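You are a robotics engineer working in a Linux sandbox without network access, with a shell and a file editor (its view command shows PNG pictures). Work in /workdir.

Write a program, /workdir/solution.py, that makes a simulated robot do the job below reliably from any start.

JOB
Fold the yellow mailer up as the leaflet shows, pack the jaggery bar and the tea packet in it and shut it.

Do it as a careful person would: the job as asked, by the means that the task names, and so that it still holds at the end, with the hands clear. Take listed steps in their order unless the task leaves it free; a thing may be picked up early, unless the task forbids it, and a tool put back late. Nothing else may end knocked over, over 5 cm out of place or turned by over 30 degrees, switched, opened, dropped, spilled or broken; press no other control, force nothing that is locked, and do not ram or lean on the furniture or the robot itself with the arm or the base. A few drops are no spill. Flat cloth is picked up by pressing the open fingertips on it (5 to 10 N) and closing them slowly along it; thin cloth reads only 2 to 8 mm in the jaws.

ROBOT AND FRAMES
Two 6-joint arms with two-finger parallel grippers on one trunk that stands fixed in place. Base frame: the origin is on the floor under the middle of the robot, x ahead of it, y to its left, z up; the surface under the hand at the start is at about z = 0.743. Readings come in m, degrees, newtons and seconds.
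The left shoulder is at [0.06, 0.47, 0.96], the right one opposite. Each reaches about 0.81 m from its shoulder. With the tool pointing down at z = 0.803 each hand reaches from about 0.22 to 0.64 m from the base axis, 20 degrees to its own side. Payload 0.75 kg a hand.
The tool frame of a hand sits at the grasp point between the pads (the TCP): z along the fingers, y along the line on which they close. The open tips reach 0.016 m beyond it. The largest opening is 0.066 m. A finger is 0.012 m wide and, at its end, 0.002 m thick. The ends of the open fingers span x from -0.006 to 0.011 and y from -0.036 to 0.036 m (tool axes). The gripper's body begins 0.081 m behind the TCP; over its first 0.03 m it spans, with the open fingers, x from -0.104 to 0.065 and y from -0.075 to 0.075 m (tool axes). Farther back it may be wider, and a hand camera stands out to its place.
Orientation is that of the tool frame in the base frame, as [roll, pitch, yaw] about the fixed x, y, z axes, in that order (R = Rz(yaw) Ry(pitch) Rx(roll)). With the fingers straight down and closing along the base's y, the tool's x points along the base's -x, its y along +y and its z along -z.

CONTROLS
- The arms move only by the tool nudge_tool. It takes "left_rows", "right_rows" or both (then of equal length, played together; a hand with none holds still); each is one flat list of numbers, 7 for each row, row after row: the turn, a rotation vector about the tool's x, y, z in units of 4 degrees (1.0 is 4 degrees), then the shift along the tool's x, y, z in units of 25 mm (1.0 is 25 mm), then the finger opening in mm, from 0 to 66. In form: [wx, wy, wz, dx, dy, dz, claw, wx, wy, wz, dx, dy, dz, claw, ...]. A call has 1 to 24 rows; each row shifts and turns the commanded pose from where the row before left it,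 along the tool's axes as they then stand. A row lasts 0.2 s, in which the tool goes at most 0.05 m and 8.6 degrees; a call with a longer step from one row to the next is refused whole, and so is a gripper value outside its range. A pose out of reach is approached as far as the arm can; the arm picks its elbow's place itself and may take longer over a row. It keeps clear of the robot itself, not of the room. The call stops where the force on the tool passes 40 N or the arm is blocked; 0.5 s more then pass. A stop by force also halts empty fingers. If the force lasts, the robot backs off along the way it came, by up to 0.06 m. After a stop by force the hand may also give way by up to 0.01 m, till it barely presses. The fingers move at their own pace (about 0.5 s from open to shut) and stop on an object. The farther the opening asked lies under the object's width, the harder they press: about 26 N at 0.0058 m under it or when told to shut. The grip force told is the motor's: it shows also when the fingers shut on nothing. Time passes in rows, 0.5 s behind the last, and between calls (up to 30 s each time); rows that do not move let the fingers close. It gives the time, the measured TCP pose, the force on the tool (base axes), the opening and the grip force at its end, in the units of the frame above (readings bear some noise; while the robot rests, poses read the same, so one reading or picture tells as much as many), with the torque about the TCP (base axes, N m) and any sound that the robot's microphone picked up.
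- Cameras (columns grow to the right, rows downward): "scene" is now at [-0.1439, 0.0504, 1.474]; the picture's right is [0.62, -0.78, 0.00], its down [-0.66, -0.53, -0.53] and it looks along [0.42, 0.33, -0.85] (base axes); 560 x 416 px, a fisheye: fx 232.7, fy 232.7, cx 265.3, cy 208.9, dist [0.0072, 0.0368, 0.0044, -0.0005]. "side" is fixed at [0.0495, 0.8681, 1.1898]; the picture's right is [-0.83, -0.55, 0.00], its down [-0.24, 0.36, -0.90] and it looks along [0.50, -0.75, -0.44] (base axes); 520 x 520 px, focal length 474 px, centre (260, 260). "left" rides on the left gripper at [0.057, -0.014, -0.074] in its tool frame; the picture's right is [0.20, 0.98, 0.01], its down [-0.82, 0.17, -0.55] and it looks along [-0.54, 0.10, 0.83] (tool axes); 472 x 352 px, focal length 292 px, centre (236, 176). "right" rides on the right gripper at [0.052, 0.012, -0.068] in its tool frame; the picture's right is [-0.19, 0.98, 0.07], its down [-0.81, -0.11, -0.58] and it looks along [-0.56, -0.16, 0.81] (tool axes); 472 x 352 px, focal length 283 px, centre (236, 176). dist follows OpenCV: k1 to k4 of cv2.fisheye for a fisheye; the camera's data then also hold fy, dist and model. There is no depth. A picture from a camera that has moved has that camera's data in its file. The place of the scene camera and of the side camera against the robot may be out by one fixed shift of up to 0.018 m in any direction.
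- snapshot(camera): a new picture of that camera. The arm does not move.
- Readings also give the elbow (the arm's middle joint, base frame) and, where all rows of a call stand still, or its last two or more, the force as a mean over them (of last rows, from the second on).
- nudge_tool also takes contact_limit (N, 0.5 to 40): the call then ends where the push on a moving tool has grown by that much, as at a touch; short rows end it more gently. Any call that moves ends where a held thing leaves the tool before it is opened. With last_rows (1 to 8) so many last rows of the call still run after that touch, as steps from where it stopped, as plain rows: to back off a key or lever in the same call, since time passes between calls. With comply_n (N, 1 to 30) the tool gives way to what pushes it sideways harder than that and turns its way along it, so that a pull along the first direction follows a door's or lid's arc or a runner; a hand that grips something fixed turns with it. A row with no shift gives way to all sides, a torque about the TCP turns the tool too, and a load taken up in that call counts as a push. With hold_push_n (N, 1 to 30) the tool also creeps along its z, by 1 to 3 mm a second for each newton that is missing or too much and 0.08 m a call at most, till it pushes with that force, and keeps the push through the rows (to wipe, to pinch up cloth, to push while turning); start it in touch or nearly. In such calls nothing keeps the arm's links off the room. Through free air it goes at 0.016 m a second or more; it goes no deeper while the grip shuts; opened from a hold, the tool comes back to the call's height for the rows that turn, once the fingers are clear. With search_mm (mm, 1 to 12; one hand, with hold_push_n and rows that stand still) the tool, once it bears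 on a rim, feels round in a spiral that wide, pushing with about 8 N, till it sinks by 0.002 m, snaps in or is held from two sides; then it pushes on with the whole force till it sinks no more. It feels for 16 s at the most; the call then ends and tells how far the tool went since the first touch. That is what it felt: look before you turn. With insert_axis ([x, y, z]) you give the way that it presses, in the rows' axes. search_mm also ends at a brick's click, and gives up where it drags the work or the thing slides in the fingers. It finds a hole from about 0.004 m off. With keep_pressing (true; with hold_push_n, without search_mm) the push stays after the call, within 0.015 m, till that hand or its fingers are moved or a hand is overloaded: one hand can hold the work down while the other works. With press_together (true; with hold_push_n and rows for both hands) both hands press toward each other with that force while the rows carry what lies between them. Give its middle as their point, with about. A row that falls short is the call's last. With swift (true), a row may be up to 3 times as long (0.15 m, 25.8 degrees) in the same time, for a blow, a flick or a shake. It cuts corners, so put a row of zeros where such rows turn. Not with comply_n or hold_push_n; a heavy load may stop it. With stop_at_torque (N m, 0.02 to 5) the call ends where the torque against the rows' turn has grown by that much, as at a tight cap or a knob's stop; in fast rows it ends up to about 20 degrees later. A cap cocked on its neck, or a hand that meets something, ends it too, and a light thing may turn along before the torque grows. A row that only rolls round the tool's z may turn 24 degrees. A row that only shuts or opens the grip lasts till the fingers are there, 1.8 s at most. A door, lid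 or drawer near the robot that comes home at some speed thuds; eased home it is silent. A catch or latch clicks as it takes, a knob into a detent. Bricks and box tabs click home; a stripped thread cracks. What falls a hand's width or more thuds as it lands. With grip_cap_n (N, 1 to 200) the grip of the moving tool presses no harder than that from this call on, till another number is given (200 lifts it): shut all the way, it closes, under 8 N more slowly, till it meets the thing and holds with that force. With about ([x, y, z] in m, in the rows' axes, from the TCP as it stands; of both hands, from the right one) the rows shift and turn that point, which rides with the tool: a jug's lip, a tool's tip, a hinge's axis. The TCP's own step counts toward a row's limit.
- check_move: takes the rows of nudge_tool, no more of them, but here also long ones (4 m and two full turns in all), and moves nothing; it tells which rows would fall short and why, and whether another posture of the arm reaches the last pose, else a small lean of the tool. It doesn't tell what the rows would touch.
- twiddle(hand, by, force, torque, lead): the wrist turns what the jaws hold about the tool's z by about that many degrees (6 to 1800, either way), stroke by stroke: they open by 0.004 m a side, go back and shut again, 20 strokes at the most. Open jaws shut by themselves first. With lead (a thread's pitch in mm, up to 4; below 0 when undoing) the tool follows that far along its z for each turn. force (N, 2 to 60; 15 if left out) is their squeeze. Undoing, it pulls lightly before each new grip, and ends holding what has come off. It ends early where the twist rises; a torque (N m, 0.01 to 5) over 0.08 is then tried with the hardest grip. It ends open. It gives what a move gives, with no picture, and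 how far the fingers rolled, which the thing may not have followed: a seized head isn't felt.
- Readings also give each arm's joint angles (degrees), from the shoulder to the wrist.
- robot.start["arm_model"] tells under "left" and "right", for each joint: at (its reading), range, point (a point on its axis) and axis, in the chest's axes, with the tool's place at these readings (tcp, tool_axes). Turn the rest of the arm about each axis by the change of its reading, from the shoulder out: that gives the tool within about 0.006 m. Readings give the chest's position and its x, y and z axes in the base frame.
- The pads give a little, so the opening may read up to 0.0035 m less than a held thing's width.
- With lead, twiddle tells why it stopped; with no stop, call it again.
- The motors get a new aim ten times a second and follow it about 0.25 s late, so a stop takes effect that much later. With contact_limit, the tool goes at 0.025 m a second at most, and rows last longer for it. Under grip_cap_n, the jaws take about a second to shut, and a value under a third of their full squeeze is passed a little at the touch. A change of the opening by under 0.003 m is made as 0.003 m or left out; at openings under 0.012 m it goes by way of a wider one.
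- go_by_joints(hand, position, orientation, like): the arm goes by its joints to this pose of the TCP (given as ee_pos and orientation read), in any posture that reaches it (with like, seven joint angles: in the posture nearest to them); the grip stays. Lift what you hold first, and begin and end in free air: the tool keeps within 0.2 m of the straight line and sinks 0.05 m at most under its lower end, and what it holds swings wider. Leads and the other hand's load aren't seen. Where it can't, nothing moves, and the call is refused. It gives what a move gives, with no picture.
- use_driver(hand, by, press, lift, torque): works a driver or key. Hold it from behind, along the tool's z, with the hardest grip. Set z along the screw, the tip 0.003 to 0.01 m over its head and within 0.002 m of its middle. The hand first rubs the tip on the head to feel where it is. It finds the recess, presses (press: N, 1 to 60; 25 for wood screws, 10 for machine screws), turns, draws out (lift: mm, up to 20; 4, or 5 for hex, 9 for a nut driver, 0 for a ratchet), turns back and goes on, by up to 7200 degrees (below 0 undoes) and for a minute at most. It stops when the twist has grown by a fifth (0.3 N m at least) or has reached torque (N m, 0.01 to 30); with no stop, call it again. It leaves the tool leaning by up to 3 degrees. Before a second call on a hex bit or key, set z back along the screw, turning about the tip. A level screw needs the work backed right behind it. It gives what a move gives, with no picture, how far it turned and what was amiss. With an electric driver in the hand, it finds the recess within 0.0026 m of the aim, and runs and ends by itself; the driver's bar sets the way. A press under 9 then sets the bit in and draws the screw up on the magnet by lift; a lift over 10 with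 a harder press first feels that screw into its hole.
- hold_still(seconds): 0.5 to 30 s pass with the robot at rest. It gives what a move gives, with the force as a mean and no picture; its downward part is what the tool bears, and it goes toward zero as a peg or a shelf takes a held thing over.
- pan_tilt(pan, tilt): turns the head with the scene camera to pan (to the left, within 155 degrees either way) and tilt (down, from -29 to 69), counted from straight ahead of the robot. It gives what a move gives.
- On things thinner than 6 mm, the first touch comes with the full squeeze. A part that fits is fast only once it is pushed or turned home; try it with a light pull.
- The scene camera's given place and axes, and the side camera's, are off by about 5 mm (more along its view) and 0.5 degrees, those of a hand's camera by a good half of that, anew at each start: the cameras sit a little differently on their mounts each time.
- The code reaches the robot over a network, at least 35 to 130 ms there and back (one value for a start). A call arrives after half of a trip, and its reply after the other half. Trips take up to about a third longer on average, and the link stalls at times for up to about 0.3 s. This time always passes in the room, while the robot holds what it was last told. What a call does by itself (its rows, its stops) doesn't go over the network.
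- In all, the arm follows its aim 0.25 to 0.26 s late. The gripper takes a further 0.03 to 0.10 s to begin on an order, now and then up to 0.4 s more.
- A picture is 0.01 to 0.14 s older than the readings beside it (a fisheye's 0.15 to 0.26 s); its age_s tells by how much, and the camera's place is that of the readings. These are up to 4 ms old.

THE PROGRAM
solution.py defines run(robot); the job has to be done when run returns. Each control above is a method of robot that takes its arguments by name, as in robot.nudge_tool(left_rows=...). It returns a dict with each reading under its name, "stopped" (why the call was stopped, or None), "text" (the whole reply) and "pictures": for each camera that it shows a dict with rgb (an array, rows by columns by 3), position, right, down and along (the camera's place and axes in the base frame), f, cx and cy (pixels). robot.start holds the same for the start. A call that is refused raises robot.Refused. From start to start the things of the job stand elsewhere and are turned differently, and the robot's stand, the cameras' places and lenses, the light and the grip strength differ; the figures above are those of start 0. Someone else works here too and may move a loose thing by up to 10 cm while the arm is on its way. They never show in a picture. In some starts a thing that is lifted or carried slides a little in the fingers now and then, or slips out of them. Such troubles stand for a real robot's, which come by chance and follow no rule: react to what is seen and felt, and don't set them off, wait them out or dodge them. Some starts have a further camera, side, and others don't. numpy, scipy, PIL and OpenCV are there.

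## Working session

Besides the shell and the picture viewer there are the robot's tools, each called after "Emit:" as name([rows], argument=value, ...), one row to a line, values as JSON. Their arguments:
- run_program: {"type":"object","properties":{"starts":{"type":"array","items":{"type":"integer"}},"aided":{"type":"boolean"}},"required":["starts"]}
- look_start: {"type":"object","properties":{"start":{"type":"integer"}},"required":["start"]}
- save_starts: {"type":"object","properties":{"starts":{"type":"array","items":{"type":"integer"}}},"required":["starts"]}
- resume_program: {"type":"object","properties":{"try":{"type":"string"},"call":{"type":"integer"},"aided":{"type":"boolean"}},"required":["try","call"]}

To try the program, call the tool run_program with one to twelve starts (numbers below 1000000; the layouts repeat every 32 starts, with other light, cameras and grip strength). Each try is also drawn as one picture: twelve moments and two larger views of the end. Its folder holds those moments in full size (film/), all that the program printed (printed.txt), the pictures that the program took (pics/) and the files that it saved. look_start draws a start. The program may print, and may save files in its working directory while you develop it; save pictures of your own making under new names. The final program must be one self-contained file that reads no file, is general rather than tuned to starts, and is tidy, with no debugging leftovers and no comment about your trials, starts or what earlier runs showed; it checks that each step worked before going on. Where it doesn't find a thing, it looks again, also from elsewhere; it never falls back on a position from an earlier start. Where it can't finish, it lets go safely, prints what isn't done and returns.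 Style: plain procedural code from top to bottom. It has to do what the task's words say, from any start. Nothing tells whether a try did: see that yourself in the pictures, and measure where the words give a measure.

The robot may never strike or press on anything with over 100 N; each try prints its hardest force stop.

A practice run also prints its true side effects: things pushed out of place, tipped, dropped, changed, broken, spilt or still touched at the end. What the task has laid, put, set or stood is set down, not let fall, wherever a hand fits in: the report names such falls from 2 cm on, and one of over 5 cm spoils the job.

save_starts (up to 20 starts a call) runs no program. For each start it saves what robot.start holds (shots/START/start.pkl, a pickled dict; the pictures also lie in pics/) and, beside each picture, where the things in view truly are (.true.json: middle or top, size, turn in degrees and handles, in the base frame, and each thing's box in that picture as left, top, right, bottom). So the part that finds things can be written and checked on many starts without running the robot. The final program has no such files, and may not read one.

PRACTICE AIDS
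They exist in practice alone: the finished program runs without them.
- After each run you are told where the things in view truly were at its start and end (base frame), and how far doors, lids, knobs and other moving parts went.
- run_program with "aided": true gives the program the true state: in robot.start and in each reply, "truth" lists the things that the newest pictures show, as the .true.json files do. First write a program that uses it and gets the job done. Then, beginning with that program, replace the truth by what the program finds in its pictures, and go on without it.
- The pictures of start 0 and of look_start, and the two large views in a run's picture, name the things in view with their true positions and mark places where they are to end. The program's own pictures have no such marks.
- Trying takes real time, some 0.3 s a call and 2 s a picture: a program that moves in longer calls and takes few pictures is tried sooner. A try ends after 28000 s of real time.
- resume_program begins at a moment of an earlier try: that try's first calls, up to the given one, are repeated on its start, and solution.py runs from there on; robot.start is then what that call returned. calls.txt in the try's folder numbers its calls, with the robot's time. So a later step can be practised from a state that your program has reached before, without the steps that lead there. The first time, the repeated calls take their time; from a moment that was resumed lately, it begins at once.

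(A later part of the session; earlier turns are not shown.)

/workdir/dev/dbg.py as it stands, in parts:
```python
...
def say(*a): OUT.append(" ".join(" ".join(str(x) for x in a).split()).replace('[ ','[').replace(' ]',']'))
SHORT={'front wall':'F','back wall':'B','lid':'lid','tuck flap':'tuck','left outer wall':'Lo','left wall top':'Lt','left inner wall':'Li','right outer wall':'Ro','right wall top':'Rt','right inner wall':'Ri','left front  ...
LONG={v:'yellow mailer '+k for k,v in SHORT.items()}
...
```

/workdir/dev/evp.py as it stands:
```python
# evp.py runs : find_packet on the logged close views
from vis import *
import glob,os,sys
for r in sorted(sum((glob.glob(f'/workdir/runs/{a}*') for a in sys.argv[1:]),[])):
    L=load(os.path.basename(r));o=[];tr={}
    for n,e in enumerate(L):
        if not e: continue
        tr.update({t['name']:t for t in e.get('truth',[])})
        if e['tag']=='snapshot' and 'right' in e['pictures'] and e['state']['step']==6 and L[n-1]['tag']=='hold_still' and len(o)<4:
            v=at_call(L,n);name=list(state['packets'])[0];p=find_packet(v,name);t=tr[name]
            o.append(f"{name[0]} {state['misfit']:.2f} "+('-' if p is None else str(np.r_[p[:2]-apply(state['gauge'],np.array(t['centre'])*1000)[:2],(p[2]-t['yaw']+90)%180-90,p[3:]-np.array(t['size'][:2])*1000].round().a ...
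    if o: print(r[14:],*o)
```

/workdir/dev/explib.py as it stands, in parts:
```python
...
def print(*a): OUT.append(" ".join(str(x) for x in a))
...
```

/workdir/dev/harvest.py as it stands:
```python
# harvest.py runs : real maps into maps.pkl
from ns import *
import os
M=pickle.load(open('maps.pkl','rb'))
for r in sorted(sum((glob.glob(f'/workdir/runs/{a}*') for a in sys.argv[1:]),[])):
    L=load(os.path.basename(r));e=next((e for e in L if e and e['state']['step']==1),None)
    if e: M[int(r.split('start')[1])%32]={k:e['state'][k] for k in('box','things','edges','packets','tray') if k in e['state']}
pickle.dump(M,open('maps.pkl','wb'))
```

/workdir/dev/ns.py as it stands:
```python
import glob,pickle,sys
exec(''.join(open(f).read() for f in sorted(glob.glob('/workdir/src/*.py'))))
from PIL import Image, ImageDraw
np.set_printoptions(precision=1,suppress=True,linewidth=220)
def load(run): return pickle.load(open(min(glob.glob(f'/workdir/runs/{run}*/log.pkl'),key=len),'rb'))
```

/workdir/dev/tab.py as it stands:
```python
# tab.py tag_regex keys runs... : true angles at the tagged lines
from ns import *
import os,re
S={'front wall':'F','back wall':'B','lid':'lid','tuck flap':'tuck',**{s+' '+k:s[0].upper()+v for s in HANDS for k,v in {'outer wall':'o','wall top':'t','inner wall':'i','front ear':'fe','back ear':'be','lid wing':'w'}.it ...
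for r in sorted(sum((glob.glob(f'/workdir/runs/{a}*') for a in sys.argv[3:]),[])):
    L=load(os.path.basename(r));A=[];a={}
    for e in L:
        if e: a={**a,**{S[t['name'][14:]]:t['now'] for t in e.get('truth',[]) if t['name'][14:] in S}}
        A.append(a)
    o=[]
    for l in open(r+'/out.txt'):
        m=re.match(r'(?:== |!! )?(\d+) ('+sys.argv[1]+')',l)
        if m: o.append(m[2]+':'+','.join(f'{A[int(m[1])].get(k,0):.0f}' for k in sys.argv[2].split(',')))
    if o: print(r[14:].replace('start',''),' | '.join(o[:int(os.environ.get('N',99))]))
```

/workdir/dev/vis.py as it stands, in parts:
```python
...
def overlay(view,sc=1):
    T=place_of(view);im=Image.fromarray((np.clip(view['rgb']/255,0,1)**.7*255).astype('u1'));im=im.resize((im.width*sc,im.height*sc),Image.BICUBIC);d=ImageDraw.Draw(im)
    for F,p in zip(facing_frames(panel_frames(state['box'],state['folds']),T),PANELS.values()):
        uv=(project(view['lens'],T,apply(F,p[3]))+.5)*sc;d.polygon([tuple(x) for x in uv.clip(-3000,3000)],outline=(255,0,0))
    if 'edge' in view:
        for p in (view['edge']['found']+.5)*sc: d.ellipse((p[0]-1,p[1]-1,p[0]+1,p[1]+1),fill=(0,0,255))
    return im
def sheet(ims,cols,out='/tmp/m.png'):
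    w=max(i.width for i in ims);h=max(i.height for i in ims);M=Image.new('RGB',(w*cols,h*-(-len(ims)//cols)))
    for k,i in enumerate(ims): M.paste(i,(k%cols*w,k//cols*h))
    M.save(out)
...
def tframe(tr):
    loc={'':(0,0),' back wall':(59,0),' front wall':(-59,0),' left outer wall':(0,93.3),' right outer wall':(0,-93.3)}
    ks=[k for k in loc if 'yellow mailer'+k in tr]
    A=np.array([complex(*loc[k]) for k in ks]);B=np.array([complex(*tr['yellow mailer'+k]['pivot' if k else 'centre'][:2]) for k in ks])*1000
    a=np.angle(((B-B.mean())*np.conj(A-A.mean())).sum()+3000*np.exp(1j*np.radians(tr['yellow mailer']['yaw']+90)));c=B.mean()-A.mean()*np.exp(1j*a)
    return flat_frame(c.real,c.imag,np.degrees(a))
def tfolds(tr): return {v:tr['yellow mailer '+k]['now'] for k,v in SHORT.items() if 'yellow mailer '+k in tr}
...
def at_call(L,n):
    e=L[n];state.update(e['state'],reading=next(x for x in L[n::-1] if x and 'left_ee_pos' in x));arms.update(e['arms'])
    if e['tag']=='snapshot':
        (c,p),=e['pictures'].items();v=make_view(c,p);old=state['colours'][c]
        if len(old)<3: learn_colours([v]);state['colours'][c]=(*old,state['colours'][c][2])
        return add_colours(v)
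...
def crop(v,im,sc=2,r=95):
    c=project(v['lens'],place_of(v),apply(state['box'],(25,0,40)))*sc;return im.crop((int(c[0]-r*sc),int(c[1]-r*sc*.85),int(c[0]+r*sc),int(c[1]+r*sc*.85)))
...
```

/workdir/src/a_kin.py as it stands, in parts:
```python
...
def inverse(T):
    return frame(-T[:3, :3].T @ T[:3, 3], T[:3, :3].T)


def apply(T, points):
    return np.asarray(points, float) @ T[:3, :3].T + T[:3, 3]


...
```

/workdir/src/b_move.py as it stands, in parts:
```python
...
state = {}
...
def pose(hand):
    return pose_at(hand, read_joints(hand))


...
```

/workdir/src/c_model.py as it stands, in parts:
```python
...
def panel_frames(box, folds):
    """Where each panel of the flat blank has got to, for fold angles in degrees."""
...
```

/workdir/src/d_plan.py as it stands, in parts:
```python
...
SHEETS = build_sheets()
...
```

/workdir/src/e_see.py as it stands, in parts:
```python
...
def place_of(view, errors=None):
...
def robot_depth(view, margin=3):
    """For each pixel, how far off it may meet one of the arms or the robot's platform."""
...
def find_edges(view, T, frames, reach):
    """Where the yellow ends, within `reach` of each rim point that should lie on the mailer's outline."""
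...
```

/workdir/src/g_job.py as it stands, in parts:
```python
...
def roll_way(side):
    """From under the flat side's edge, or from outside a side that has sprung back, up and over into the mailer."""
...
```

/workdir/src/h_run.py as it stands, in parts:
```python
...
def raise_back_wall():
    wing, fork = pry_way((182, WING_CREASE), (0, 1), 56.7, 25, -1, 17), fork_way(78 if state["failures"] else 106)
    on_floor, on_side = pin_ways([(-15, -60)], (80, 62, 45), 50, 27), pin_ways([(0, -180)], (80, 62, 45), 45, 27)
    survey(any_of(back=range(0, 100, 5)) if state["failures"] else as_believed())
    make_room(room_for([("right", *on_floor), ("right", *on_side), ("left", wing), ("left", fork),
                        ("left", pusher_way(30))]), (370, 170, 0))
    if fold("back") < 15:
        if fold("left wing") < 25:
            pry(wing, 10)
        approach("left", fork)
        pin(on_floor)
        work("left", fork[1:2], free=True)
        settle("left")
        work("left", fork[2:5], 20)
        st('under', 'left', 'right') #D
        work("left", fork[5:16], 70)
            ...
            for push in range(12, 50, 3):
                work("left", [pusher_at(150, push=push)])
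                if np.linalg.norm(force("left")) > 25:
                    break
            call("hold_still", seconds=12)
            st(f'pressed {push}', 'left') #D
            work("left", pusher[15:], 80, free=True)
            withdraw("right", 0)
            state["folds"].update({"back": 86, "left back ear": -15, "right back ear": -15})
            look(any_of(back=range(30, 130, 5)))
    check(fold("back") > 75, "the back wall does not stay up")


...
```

```bash
cd /workdir/dev; python3 - <<'E'
from ns import *
for r in('062_start0','062_start8','062_start4'):
    L=load(r);o=[];last=-9
    for n,e in enumerate(L):
        if 'time' in e: t=e['time']
        b=[x['now'] for x in e.get('truth',[]) if x['name']=='yellow mailer back wall']
        if b and b[0]>75 and abs(b[0]-last)>.7 and e['state']['step']<4: o.append(f"{n}@{t:.0f}:{b[0]:.1f}");last=b[0]
    print(r,*o)
E
cd ..; grep -h "pressed [0-9]" runs/06[12]*/out.txt | cut -c1-90; sed -n '/step 2/,/step 3/p' runs/062_start0/out.txt | cut -c1-100
```

```text
062_start0 149@304:75.4 163@337:139.7 164@338:143.5 165@339:145.5 166@340:147.9 167@341:149.5 168@342:150.6 169@354:151.9 174@367:91.1 184@397:89.4 185@401:91.1 203@436:90.3 223@474:89.5 224@477:88.4 226@480:86.9 237@511:86.1 252@544:85.3 259@563:87.5 260@566:83.8 261@567:84.6 262@568:88.6 263@571:85.6 269@585:78.2 270@589:79.6 272@592:81.1 276@596:81.8 281@605:82.6 305@671:87.7 312@685:92.1 314@688:88.8 318@696:84.9 326@723:84.0
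062_start8 122@234:77.9 135@261:139.3 136@262:142.7 137@263:145.0 138@264:147.0 139@264:148.7 140@277:151.1 145@289:90.1 155@325:88.8 170@357:88.0 171@358:86.7 191@398:85.8 193@401:84.9 203@429:84.1 224@473:85.1 225@478:87.9 226@481:85.7 227@482:88.6 228@484:89.3 229@487:85.8 234@495:84.9 243@518:83.6 265@579:88.9 272@593:92.1 277@600:90.9 280@604:85.1 283@610:80.5 306@673:88.1 321@699:85.8
062_start4 114@196:77.3 126@221:140.1 127@222:142.1 128@223:144.6 129@224:145.9 130@224:147.7 131@225:149.1 132@226:150.1 133@227:151.7 139@251:91.0 146@265:89.1 147@269:90.9 160@290:89.9 164@302:88.5 165@303:86.4 184@342:84.8 193@360:83.7 213@400:84.7 214@405:87.2 215@407:84.4 216@408:87.2 217@410:89.4 218@413:86.6 223@421:85.8 230@436:87.1 232@438:87.8
159 pressed 27 l[16 66 34]f[15 -4 30] M[-3 0 0] B=152 Lbe=-39 Rbe=-45
260 pressed 27 l[8 71 34]f[9 -5 28] B=154 Lbe=-46 Rbe=-51
155 pressed 24 l[13 68 35]f[10 -3 29] B=152 Lbe=-41 Rbe=-46
156 pressed 24 l[13 70 33]f[10 -4 28] B=152 Lbe=-40 Rbe=-45
141 pressed 24 l[13 68 34]f[10 -1 27] B=152 Lbe=-41 Rbe=-45
138 pressed 24 l[13 67 34]f[10 -5 26] B=152 Lbe=-40 Rbe=-45
161 pressed 21 l[18 71 33]f[10 -2 25] B=151 Lbe=-38 Rbe=-41
176 pressed 21 l[17 71 32]f[8 -4 25] M[-2 0 1] B=152 Lbe=-38 Rbe=-42
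169 pressed 21 l[15 70 34]f[8 -5 28] M[-3 1 0] B=152 Lbe=-40 Rbe=-44
151 pressed 24 l[13 69 34]f[11 -3 25] B=152 Lbe=-41 Rbe=-45
182 pressed 27 l[12 69 34]f[11 -7 32] B=153 Lbe=-41 Rbe=-46
153 pressed 24 l[14 70 33]f[11 -6 28] B=152 Lbe=-41 Rbe=-46
134 pressed 27 l[15 70 34]f[12 -3 31] B=152 Lbe=-38 Rbe=-44
144 pressed 27 l[12 69 34]f[10 0 28] B=152 Lbe=-40 Rbe=-45
153 pressed 24 l[13 68 34]f[11 -4 24] M[-2 0 0] B=152 Lbe=-40 Rbe=-45
140 pressed 18 l[17 73 34]f[8 -3 22] M[-2 0 0] B=151 Lbe=-37 Rbe=-41
== 173 step 2 t 361
177 look 0.9 front:-4 B=91
place [460. 255.] -2 room 7
185 held w2.0 l[58 72 49]f[-4 0 2] M[127 -12 -18] Lbe=-7
188 look 0.9 Lbe=-15
201 pried w60.6 [-3.1 0.1 0.6] l[-78 3 18]f[-16 7 30] F=32
206 look 0.9 F=10
218 under l[-106 -71 13]f[-2 3 3] r[-7 -126 9]f[3 4 16]
221 pinched w2.0 l[-82 -72 27]f[1 -1 0] F=47
== 227 step 3 t 481 F=51 B=87
```

```bash
cd /workdir/dev; python3 - <<'E'
from vis import *
import re
for r in('062_start0','062_start8','062_start4','062_start1','062_start7','061_start9','060_start28'):
    L=load(r);n=[int(l.split()[0]) for l in open(f'/workdir/runs/{r}/out.txt') if ' rolled' in l][0];o=[]
    for k in range(n-4,n):
        at_call(L,k);f=tfolds({t['name']:t for t in L[k]['truth']});o.append(str([round(f.get(x,-99)) for x in('back','left outer','left top','left inner','left back ear','left wing')]).replace(' ','')+str((inverse(state['box'])@pose('left'))[1:3,3].round().astype(int))*(k>n-3))
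    print(r,*o)
# geometric gap of the hand to the lid parts along the roll
state['folds'].update({'left outer':0,'back':86,'left wing':10,'lid':0,'tuck':0});P=np.vstack([apply(T,SHEETS[k]) for k,T in panel_frames(np.eye(4),state['folds']).items() if k in('lid','tuck','left wing')])
for T,w,*_ in roll_way('left'):
    Q=apply(inverse(T),P);g=lambda lo,hi:np.linalg.norm(np.maximum(np.maximum(lo-Q,Q-hi),0),axis=1).min()
    print(T[1:3,3].round(),'d405',round(g(np.array([-115,-22,-160]),np.array([-55,22,-113]))),'rail',round(g(np.array([-33,-76,-118]),np.array([14,76,-97]))),end=' | ')
E
```

```text
062_start0 [86,0,0,0,-99,-99] [86,0,0,0,90,-99] [85,4,2,2,90,-99][222   4] [78,90,22,14,91,16][ 73 109]
062_start8 [85,0,0,0,-99,-99] [85,0,0,0,90,-99] [85,3,2,1,90,-99][222   3] [85,90,20,14,90,12][ 74 110]
062_start4 [86,0,0,0,-99,-99] [86,0,0,0,91,-99] [86,4,2,2,91,-99][222   7] [86,90,22,14,91,10][ 73 108]
062_start1 [86,0,0,0,-99,-99] [86,0,0,0,90,-99] [86,3,1,1,90,-99][221   4] [86,90,18,13,90,12][ 75 108]
062_start7 [87,0,0,0,-99,-99] [87,0,0,0,90,-99] [87,4,2,2,90,-99][221   5] [87,90,16,13,90,11][ 75 110]
061_start9 [85,0,0,0,-99,-99] [85,0,0,0,88,-99] [84,4,2,2,88,-99][222   4] [84,90,21,14,90,8][ 72 110]
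060_start28 [84,0,0,0,-99,-99] [84,0,0,0,87,-99] [84,3,2,2,87,-99][223   5] [76,90,19,14,91,129][ 75 111]
[245.  20.] d405 180 rail 135 | [237.   4.] d405 174 rail 127 | [219.   4.] d405 156 rail 109 | [210.  21.] d405 156 rail 113 | [201.  50.] d405 158 rail 121 | [185.  76.] d405 148 rail 118 | [160. 100.] d405 127 rail 109 | [128. 115.] d405 105 rail 95 | [ 93. 120.] d405 87 rail 82 | [ 78. 111.] d405 60 rail 75 | [ 73. 101.] d405 34 rail 73 | [72. 89.] d405 14 rail 72 | [72. 75.] d405 13 rail 70 | [74. 62.] d405 12 rail 67 | [77. 49.] d405 11 rail 66 | [78. 38.] d405 10 rail 65 | [81. 24.] d405 8 rail 64 | [83. 12.] d405 4 rail 64 | 
```

```bash
cd /workdir/dev; python3 - <<'E'
from vis import *
import re
for r,n in(('062_start0',111),('062_start1',307),('062_start10',84),('062_start10',97),('061_start10',268)):
    L=load(r);t=[l for l in L[n]['text'].split('\n') if 'reach' in l][0];h='left' if 'left' in t else 'right'
    print(r,t[:230]);print('  ',*[np.delete(next(e for e in L[k::-1] if 'time' in e)[h+'_joint angles'],2).round() for k in(n-1,n)],np.degrees(L[n]['arms'][h]['q']).round())
L=load('062_start1');n=max(k for k in range(451) if L[k]['tag']=='snapshot' and 'left' in L[k]['pictures'])
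at_call(L,451);S=dict(state);v=at_call(L,n);state.update({k:S[k] for k in('folds','box')});v['robot']=robot_depth(v);v['edge']=find_edges(v,place_of(v),panel_frames(state['box'],state['folds']),6)
print({k:round(x) for k,x in state['folds'].items()})
sheet([overlay(v,2).crop((200,100,800,550))],1)
E
```

```text
062_start0 right hand out of reach, approached as far as the arm can: row 12 (row 12: the arm can't take that pose from this posture; short by 0.005 m and 1.0 degrees)
   [58. 50. 66.  0. 44. -2.] [ 63.  55.  64. -80.   1.  74.] [  64.   56.   65. -138.  -14.  131.]
062_start1 left hand out of reach, approached as far as the arm can: row 24 (row 24: the arm can't take that pose from this posture; short by 0.006 m and 2.0 degrees)
   [  36.   51.   54. -166.  -97.   28.] [ 12.  14.  98. -74.  -1.  19.] [ 12.  13.  99. -63.   1.   9.]
062_start10 right hand out of reach, approached as far as the arm can: row 3 (row 3: the arm would meet the robot's body; short by 0.004 m and 0.0 degrees)
   [68. 46. 79. -3. 48.  1.] [68. 46. 80. -3. 48.  1.] [68. 46. 80. -3. 48.  1.]
062_start10 right hand out of reach, approached as far as the arm can: row 4 (row 4: the arm would meet the robot's body; short by 0.006 m and 1.0 degrees)
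   [68. 46. 78. -2. 48.  1.] [68. 47. 79. -3. 48.  1.] [69. 47. 79. -3. 47.  1.]
061_start10 left hand out of reach, approached as far as the arm can: row 9 (row 9: the arm can't take that pose from this posture; short by 0.012 m and 4.0 degrees)
   [ -0. -10. 129.  -4.  63.  -4.] [ 10.  10. 138. -12.   2. -14.] [ 22.  29. 148. -41. -63.  -3.]
{'floor': 0, 'front': 90, 'back': 90, 'lid': 82, 'tuck': 88, 'left outer': 90, 'left top': 80, 'left inner': 100, 'left front ear': 90, 'left back ear': 90, 'left wing': 100, 'right outer': 90, 'right top': 80, 'right inner': 100, 'right front ear': 90, 'right back ear': 90, 'right wing': 100}
```

View /tmp/m.png

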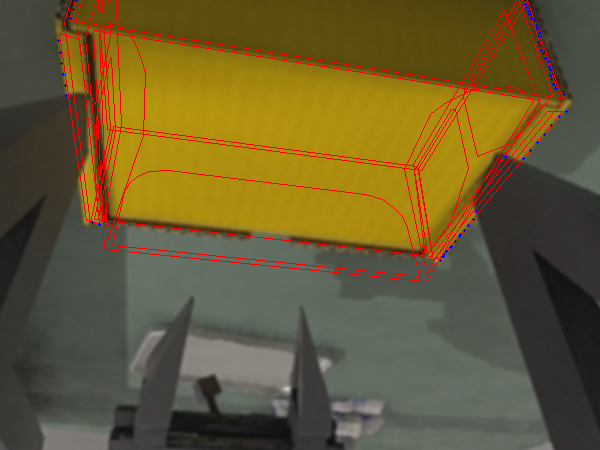

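```bash
cd /workdir; wc -l src/*.py
```

```text
  159 src/a_kin.py
  168 src/b_move.py
   77 src/c_model.py
  207 src/d_plan.py
  394 src/e_see.py
  256 src/f_ops.py
  190 src/g_job.py
  432 src/h_run.py
 1883 total
```

```bash
cd /workdir; cat src/f_ops.py
```

```text
# ---------------------------------------------------------------- handling the mailer

# A way is a list of waypoints (pose, opening[, push]) in the mailer's frame.
PAD_MIDDLE = 3.1
FRONT, BACK = (-1, 0), (1, 0)
DRAG_SPOTS = ((10, 150), (30, 50), (150, 50), (90, 115)), ((10, -195), (90, -115), (-90, -115))
FRONT_HOLDS = (("left", 0, 25), ("right", 0, -25), ("left", 20, 25), ("right", -20, 25))


def axes(pointing, closing):
    z = unit(pointing)
    x = unit(np.cross(closing, z))
    return np.column_stack([x, np.cross(z, x), z])


def at(point, R, y=0.0):
    """The pose that puts the fingers' end, or the place y along the jaws' line, at a point."""
    return frame(np.asarray(point, float) - R @ [PAD_MIDDLE, y, 0], R)


def raised(T, height):
    return frame((0, 0, height)) @ T


def backed(T, distance):
    return T @ frame((0, 0, -distance))


def swing(crease, outward, radius, angle, lift=0.0):
    """A point of a panel that is folded up by `angle`; `lift` counts from its middle towards its inner face."""
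    c, s = cos_sin(angle)
    return np.array([*crease, CARD / 2]) + np.array([*outward, 0]) * (radius * c - lift * s) + UP * (radius * s + lift * c)


def inward(outward, angle):
    return swing((0, 0), outward, 0, angle, 1) - UP * CARD / 2


def width(hand):
    return state["reading"][hand + "_width"] * 1000


def is_at(place, within=10):
    off = inverse(place) @ state["box"]
    return np.linalg.norm(off[:2, 3]) < within and abs(heading_of(off)) < 0.4 * within


def approach(hand, way):
    """Go to the start of a way, and make sure that the mailer still lies there."""
    for _ in range(3):
        box = state["box"]
        travel(hand, poses_of(way), way[0][1])
        look()
        check(is_at(box, 35), "the mailer has been moved")
        if is_at(box):
            return
    raise Trouble("the mailer does not stay put")


def placed(way):
    box = state["box"]
    return [(box @ T, opening, *(box[:3, :3] @ p for p in push)) for T, opening, *push in way]


def poses_of(way):
    return [point[0] for point in placed(way)]


def work(hand, way, speed=100, **options):
    move(hand, placed(way), speed, **options)


def grip(hand, opening, cap=200, push=(0, 0, 0)):
    arms[hand]["opening"] = opening
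    move(hand, [(arms[hand]["goal"], opening, push)], grip_cap_n=cap)


def withdraw(hand, distance=90, height=30):
    T, opening = arms[hand]["goal"], arms[hand]["opening"]
    move(hand, [(raised(T, height / 2), opening), (backed(raised(T, height), distance), opening)], free=True)


def let_go(hand, distance=60, opening=24):
    grip(hand, opening)
    withdraw(hand, distance, 10)


def pin_ways(spots, headings, tilt, press):
    poses = [raised(at((*spot, CARD), attitude(towards, tilt, 0)), 5 * cos_sin(tilt)[1])
             for towards, spot in product(headings, spots)]
    return [[(raised(T, 30), 66), (raised(T, 6), 66), (T, 66), (T, 66, -press * UP)] for T in poses]


def pin(ways):
    """The right hand holds the mailer down with the ends of its open fingers."""
    way = roomy((arm_room("right", densely(poses_of(way)), 66) + 4, way) for way in ways)
    approach("right", way)
    work("right", way[1:2], free=True)
    settle("right", 2)
    work("right", way[2:], 20)


def poke_at(hand, point):
    """The shut fingers' end on a point, leaning out from the shoulder as far as reach asks."""
    x, y = (point - shoulder(hand))[:2]
    tilt = np.interp(np.hypot(x, y), (480, 700, 780), (0, 33, 52))
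    return at(point, attitude(np.degrees(np.arctan2(y, x)), tilt, 0))


def drag_options(place):
    pairs = [dict(zip(HANDS, [(*left, CARD + 1), (*right, CARD + 1)])) for left, right in product(*DRAG_SPOTS)
             if np.hypot(*np.subtract(left, right)) > 230 and (fold("back") < 5 or max(left[0], right[0]) < HALF_DEPTH)]
    for room, boxes in routes_to(place):
        for spots in pairs:
            ways = {hand: np.array([poke_at(hand, apply(box, spots[hand])) for box in boxes]) for hand in HANDS}
            rooms = [min(arm_room(hand, poses, 0), on_table(poses[:, :3, 3]) - 20) for hand, poses in ways.items()]
            yield min(room, *rooms), (boxes, spots, ways)


def drag(boxes, spots):
    """Press on the blank at two spots and lead it along its route, with a look after each stretch."""
    def tip(hand):
        return np.array([*pose(hand)[:2, 3], CARD + 1])

    def stretch(hand, box):
        step = apply(box @ inverse(state["box"]), tip(hand)) - tip(hand)
        return [(poke_at(hand, tip(hand) + step * t), 0, 6.5 * unit(step) - 10 * UP) for t in (0.15, 1)]

    starts = {hand: poke_at(hand, apply(state["box"], spots[hand])) for hand in HANDS}
    move_together({hand: [(raised(T, 5), 0)] for hand, T in starts.items()}, free=True)
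    move_together({hand: [(T, 0, -3 * UP), (T, 0, -7 * UP)] for hand, T in starts.items()}, 10)
    for box in boxes[2::2] + boxes[-1:] * 3:
        move_together({hand: stretch(hand, box) for hand in HANDS}, 40)
        state["box"] = blend(state["box"], box, 0.8)
        look()
        slip = max(np.linalg.norm(tip(hand) - apply(state["box"], spots[hand])) for hand in HANDS)
        st(f"drag {ints((inverse(box) @ state['box'])[:2, 3])} {heading_of(inverse(box) @ state['box']):.0f}", 'left', 'right') #D
        if is_at(boxes[-1], 6) or slip > 25:
            break
    ends = {hand: poke_at(hand, tip(hand)) for hand in HANDS}
    move_together({hand: [(T, 0, -8 * UP), (raised(T, 30), 0)] for hand, T in ends.items()}, free=True)


def slide_to(place):
    start, (boxes, spots, ways) = state["box"], roomy(drag_options(place))
    for hand, poses in ways.items():
        travel(hand, [raised(poses[0], 25), *poses], 0)
    look()
    if is_at(start):
        drag(boxes, spots)


def pry_way(crease, outward, depth, angle, flip, press):
    """One finger bears down at a flat panel's crease, the other squeezes its edge and swings it up."""
    outward = np.array([*outward, 0.0])
    edge = np.array([*crease, 0]) + outward * depth

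    def swung(a):
        c, s = cos_sin(a)
        return axes(outward * s - UP * c, flip * (outward * c + UP * s))

    def on_toe(gap, height):
        return at(edge + outward * gap + UP * height, swung(-7), flip * 33)

    def on_heel(a):
        return at(edge - outward * 68 + UP * CARD, swung(a), -flip * 33)

    return ([(on_toe(3.5, height), 66) for height in (35, 5, 1)] + [(on_toe(-2, 0), 66, -3 * outward - 2 * UP)]
            + [(on_heel(-2.5), 66, -push * UP) for push in (6, press)]
            + [(on_heel(a), 0, -press * UP) for a in [*range(-2, 6), *np.linspace(6, angle, 12)]])


def pry(way, cap):
    approach("left", way)
    work("left", way[1:2], free=True)
    settle("left")
    work("left", way[2:4], 8)
    shift = frame((inverse(state["box"]) @ pose("left") - way[3][0])[:3, 3])
    way = [(shift @ T, *rest) for T, *rest in way]
    work("left", way[4:5])
    work("left", way[5:6])
    grip("left", 0, cap, way[5][2])
    work("left", way[6:])
    st(f'pried w{width("left"):.1f} {shift[:3, 3]}', 'left') #D
    opening = 66 if width("left") > 48 else 0
    grip("left", opening, push=-6 * UP)
    T = arms["left"]["goal"]
    move("left", [(T, opening), (backed(T, 12), opening), (raised(backed(T, 20), 60), opening)], free=True)


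def hold_way(side, lean, y, start=None):
    """The jaws go round the front wall, leaning in its plane towards that side, and stand it upright."""
    s, (c, n) = SIDE[side], cos_sin(lean)

    def on_wall(angle):
        steep = max(angle, 78)
        pointing = -c * (swing((0, 0), FRONT, 1, steep) - UP * CARD / 2) - [0, s * n, 0]
        return at(swing((-HALF_DEPTH, y), FRONT, 36, angle), axes(pointing, -s * inward(FRONT, steep)))

    start = start or fold("front")
    opening = np.interp(start, (55, 90), (56, 34))
    return ([(backed(on_wall(start), 54), opening), (on_wall(start), opening)]
            + [(on_wall(a), 0) for a in np.linspace(start, 91, 4)])


def back_hold_way():
    """The left hand's jaws go round the back wall from the side, over its ear."""
    def on_wall(angle):
        return at(swing((HALF_DEPTH, 72), BACK, 44, angle), axes(attitude(-90, 68, 0)[:, 2], -inward(BACK, angle)))

    T = on_wall(fold("back"))
    return [(backed(T, 95), 66), (T, 66), (T, 0), (on_wall(92), 0)]


def hold_wall(hand, way):
    approach(hand, way)
    work(hand, way[:1], free=True)
    settle(hand, 2)
    work(hand, way[1:2], 60, free=True)
    grip(hand, 0)
    check(1 < width(hand) < 8, "the jaws missed the wall")
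    work(hand, way[2:])
    st(f'held w{width(hand):.1f}', hand) #D


def carry_options(place, holds):
    for room, boxes in routes_to(place):
        for hold in holds:
            route = [inverse(state["box"]) @ box @ hold[-1][0] for box in boxes]
            way = hold + [(raised(T, 8), 0) for T in route] + [(route[-1], 0)]
            poses = poses_of(way)
            yield min(room, arm_room("left", densely(poses + [raised(backed(poses[-1], 90), 10)]), 34)), way


def carry(place, holds):
    """The left hand takes a wall in one of these ways, and sets the mailer down at the place."""
    hold_wall("left", roomy(carry_options(place, holds)))
    state["box"] = place


def make_room(room, near):
    """Move the mailer to a place with room: slid while it is flat, later carried by a wall."""
    place = find_place(room, near)
    for _ in range(5):
        if is_at(place, 4) or is_at(place, 25) and room(state["box"]) > room(place) - 5:
            return
        if fold("front") > 35:
            carry(place, [hold_way(*spot) for spot in FRONT_HOLDS])
            let_go("left", 90)
        elif fold("back") > 55:
            carry(place, [back_hold_way()])
            let_go("left", 90, 66)
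        else:
            slide_to(place)
        look()
    check(is_at(place, 25), "the mailer does not go where it is led")
```

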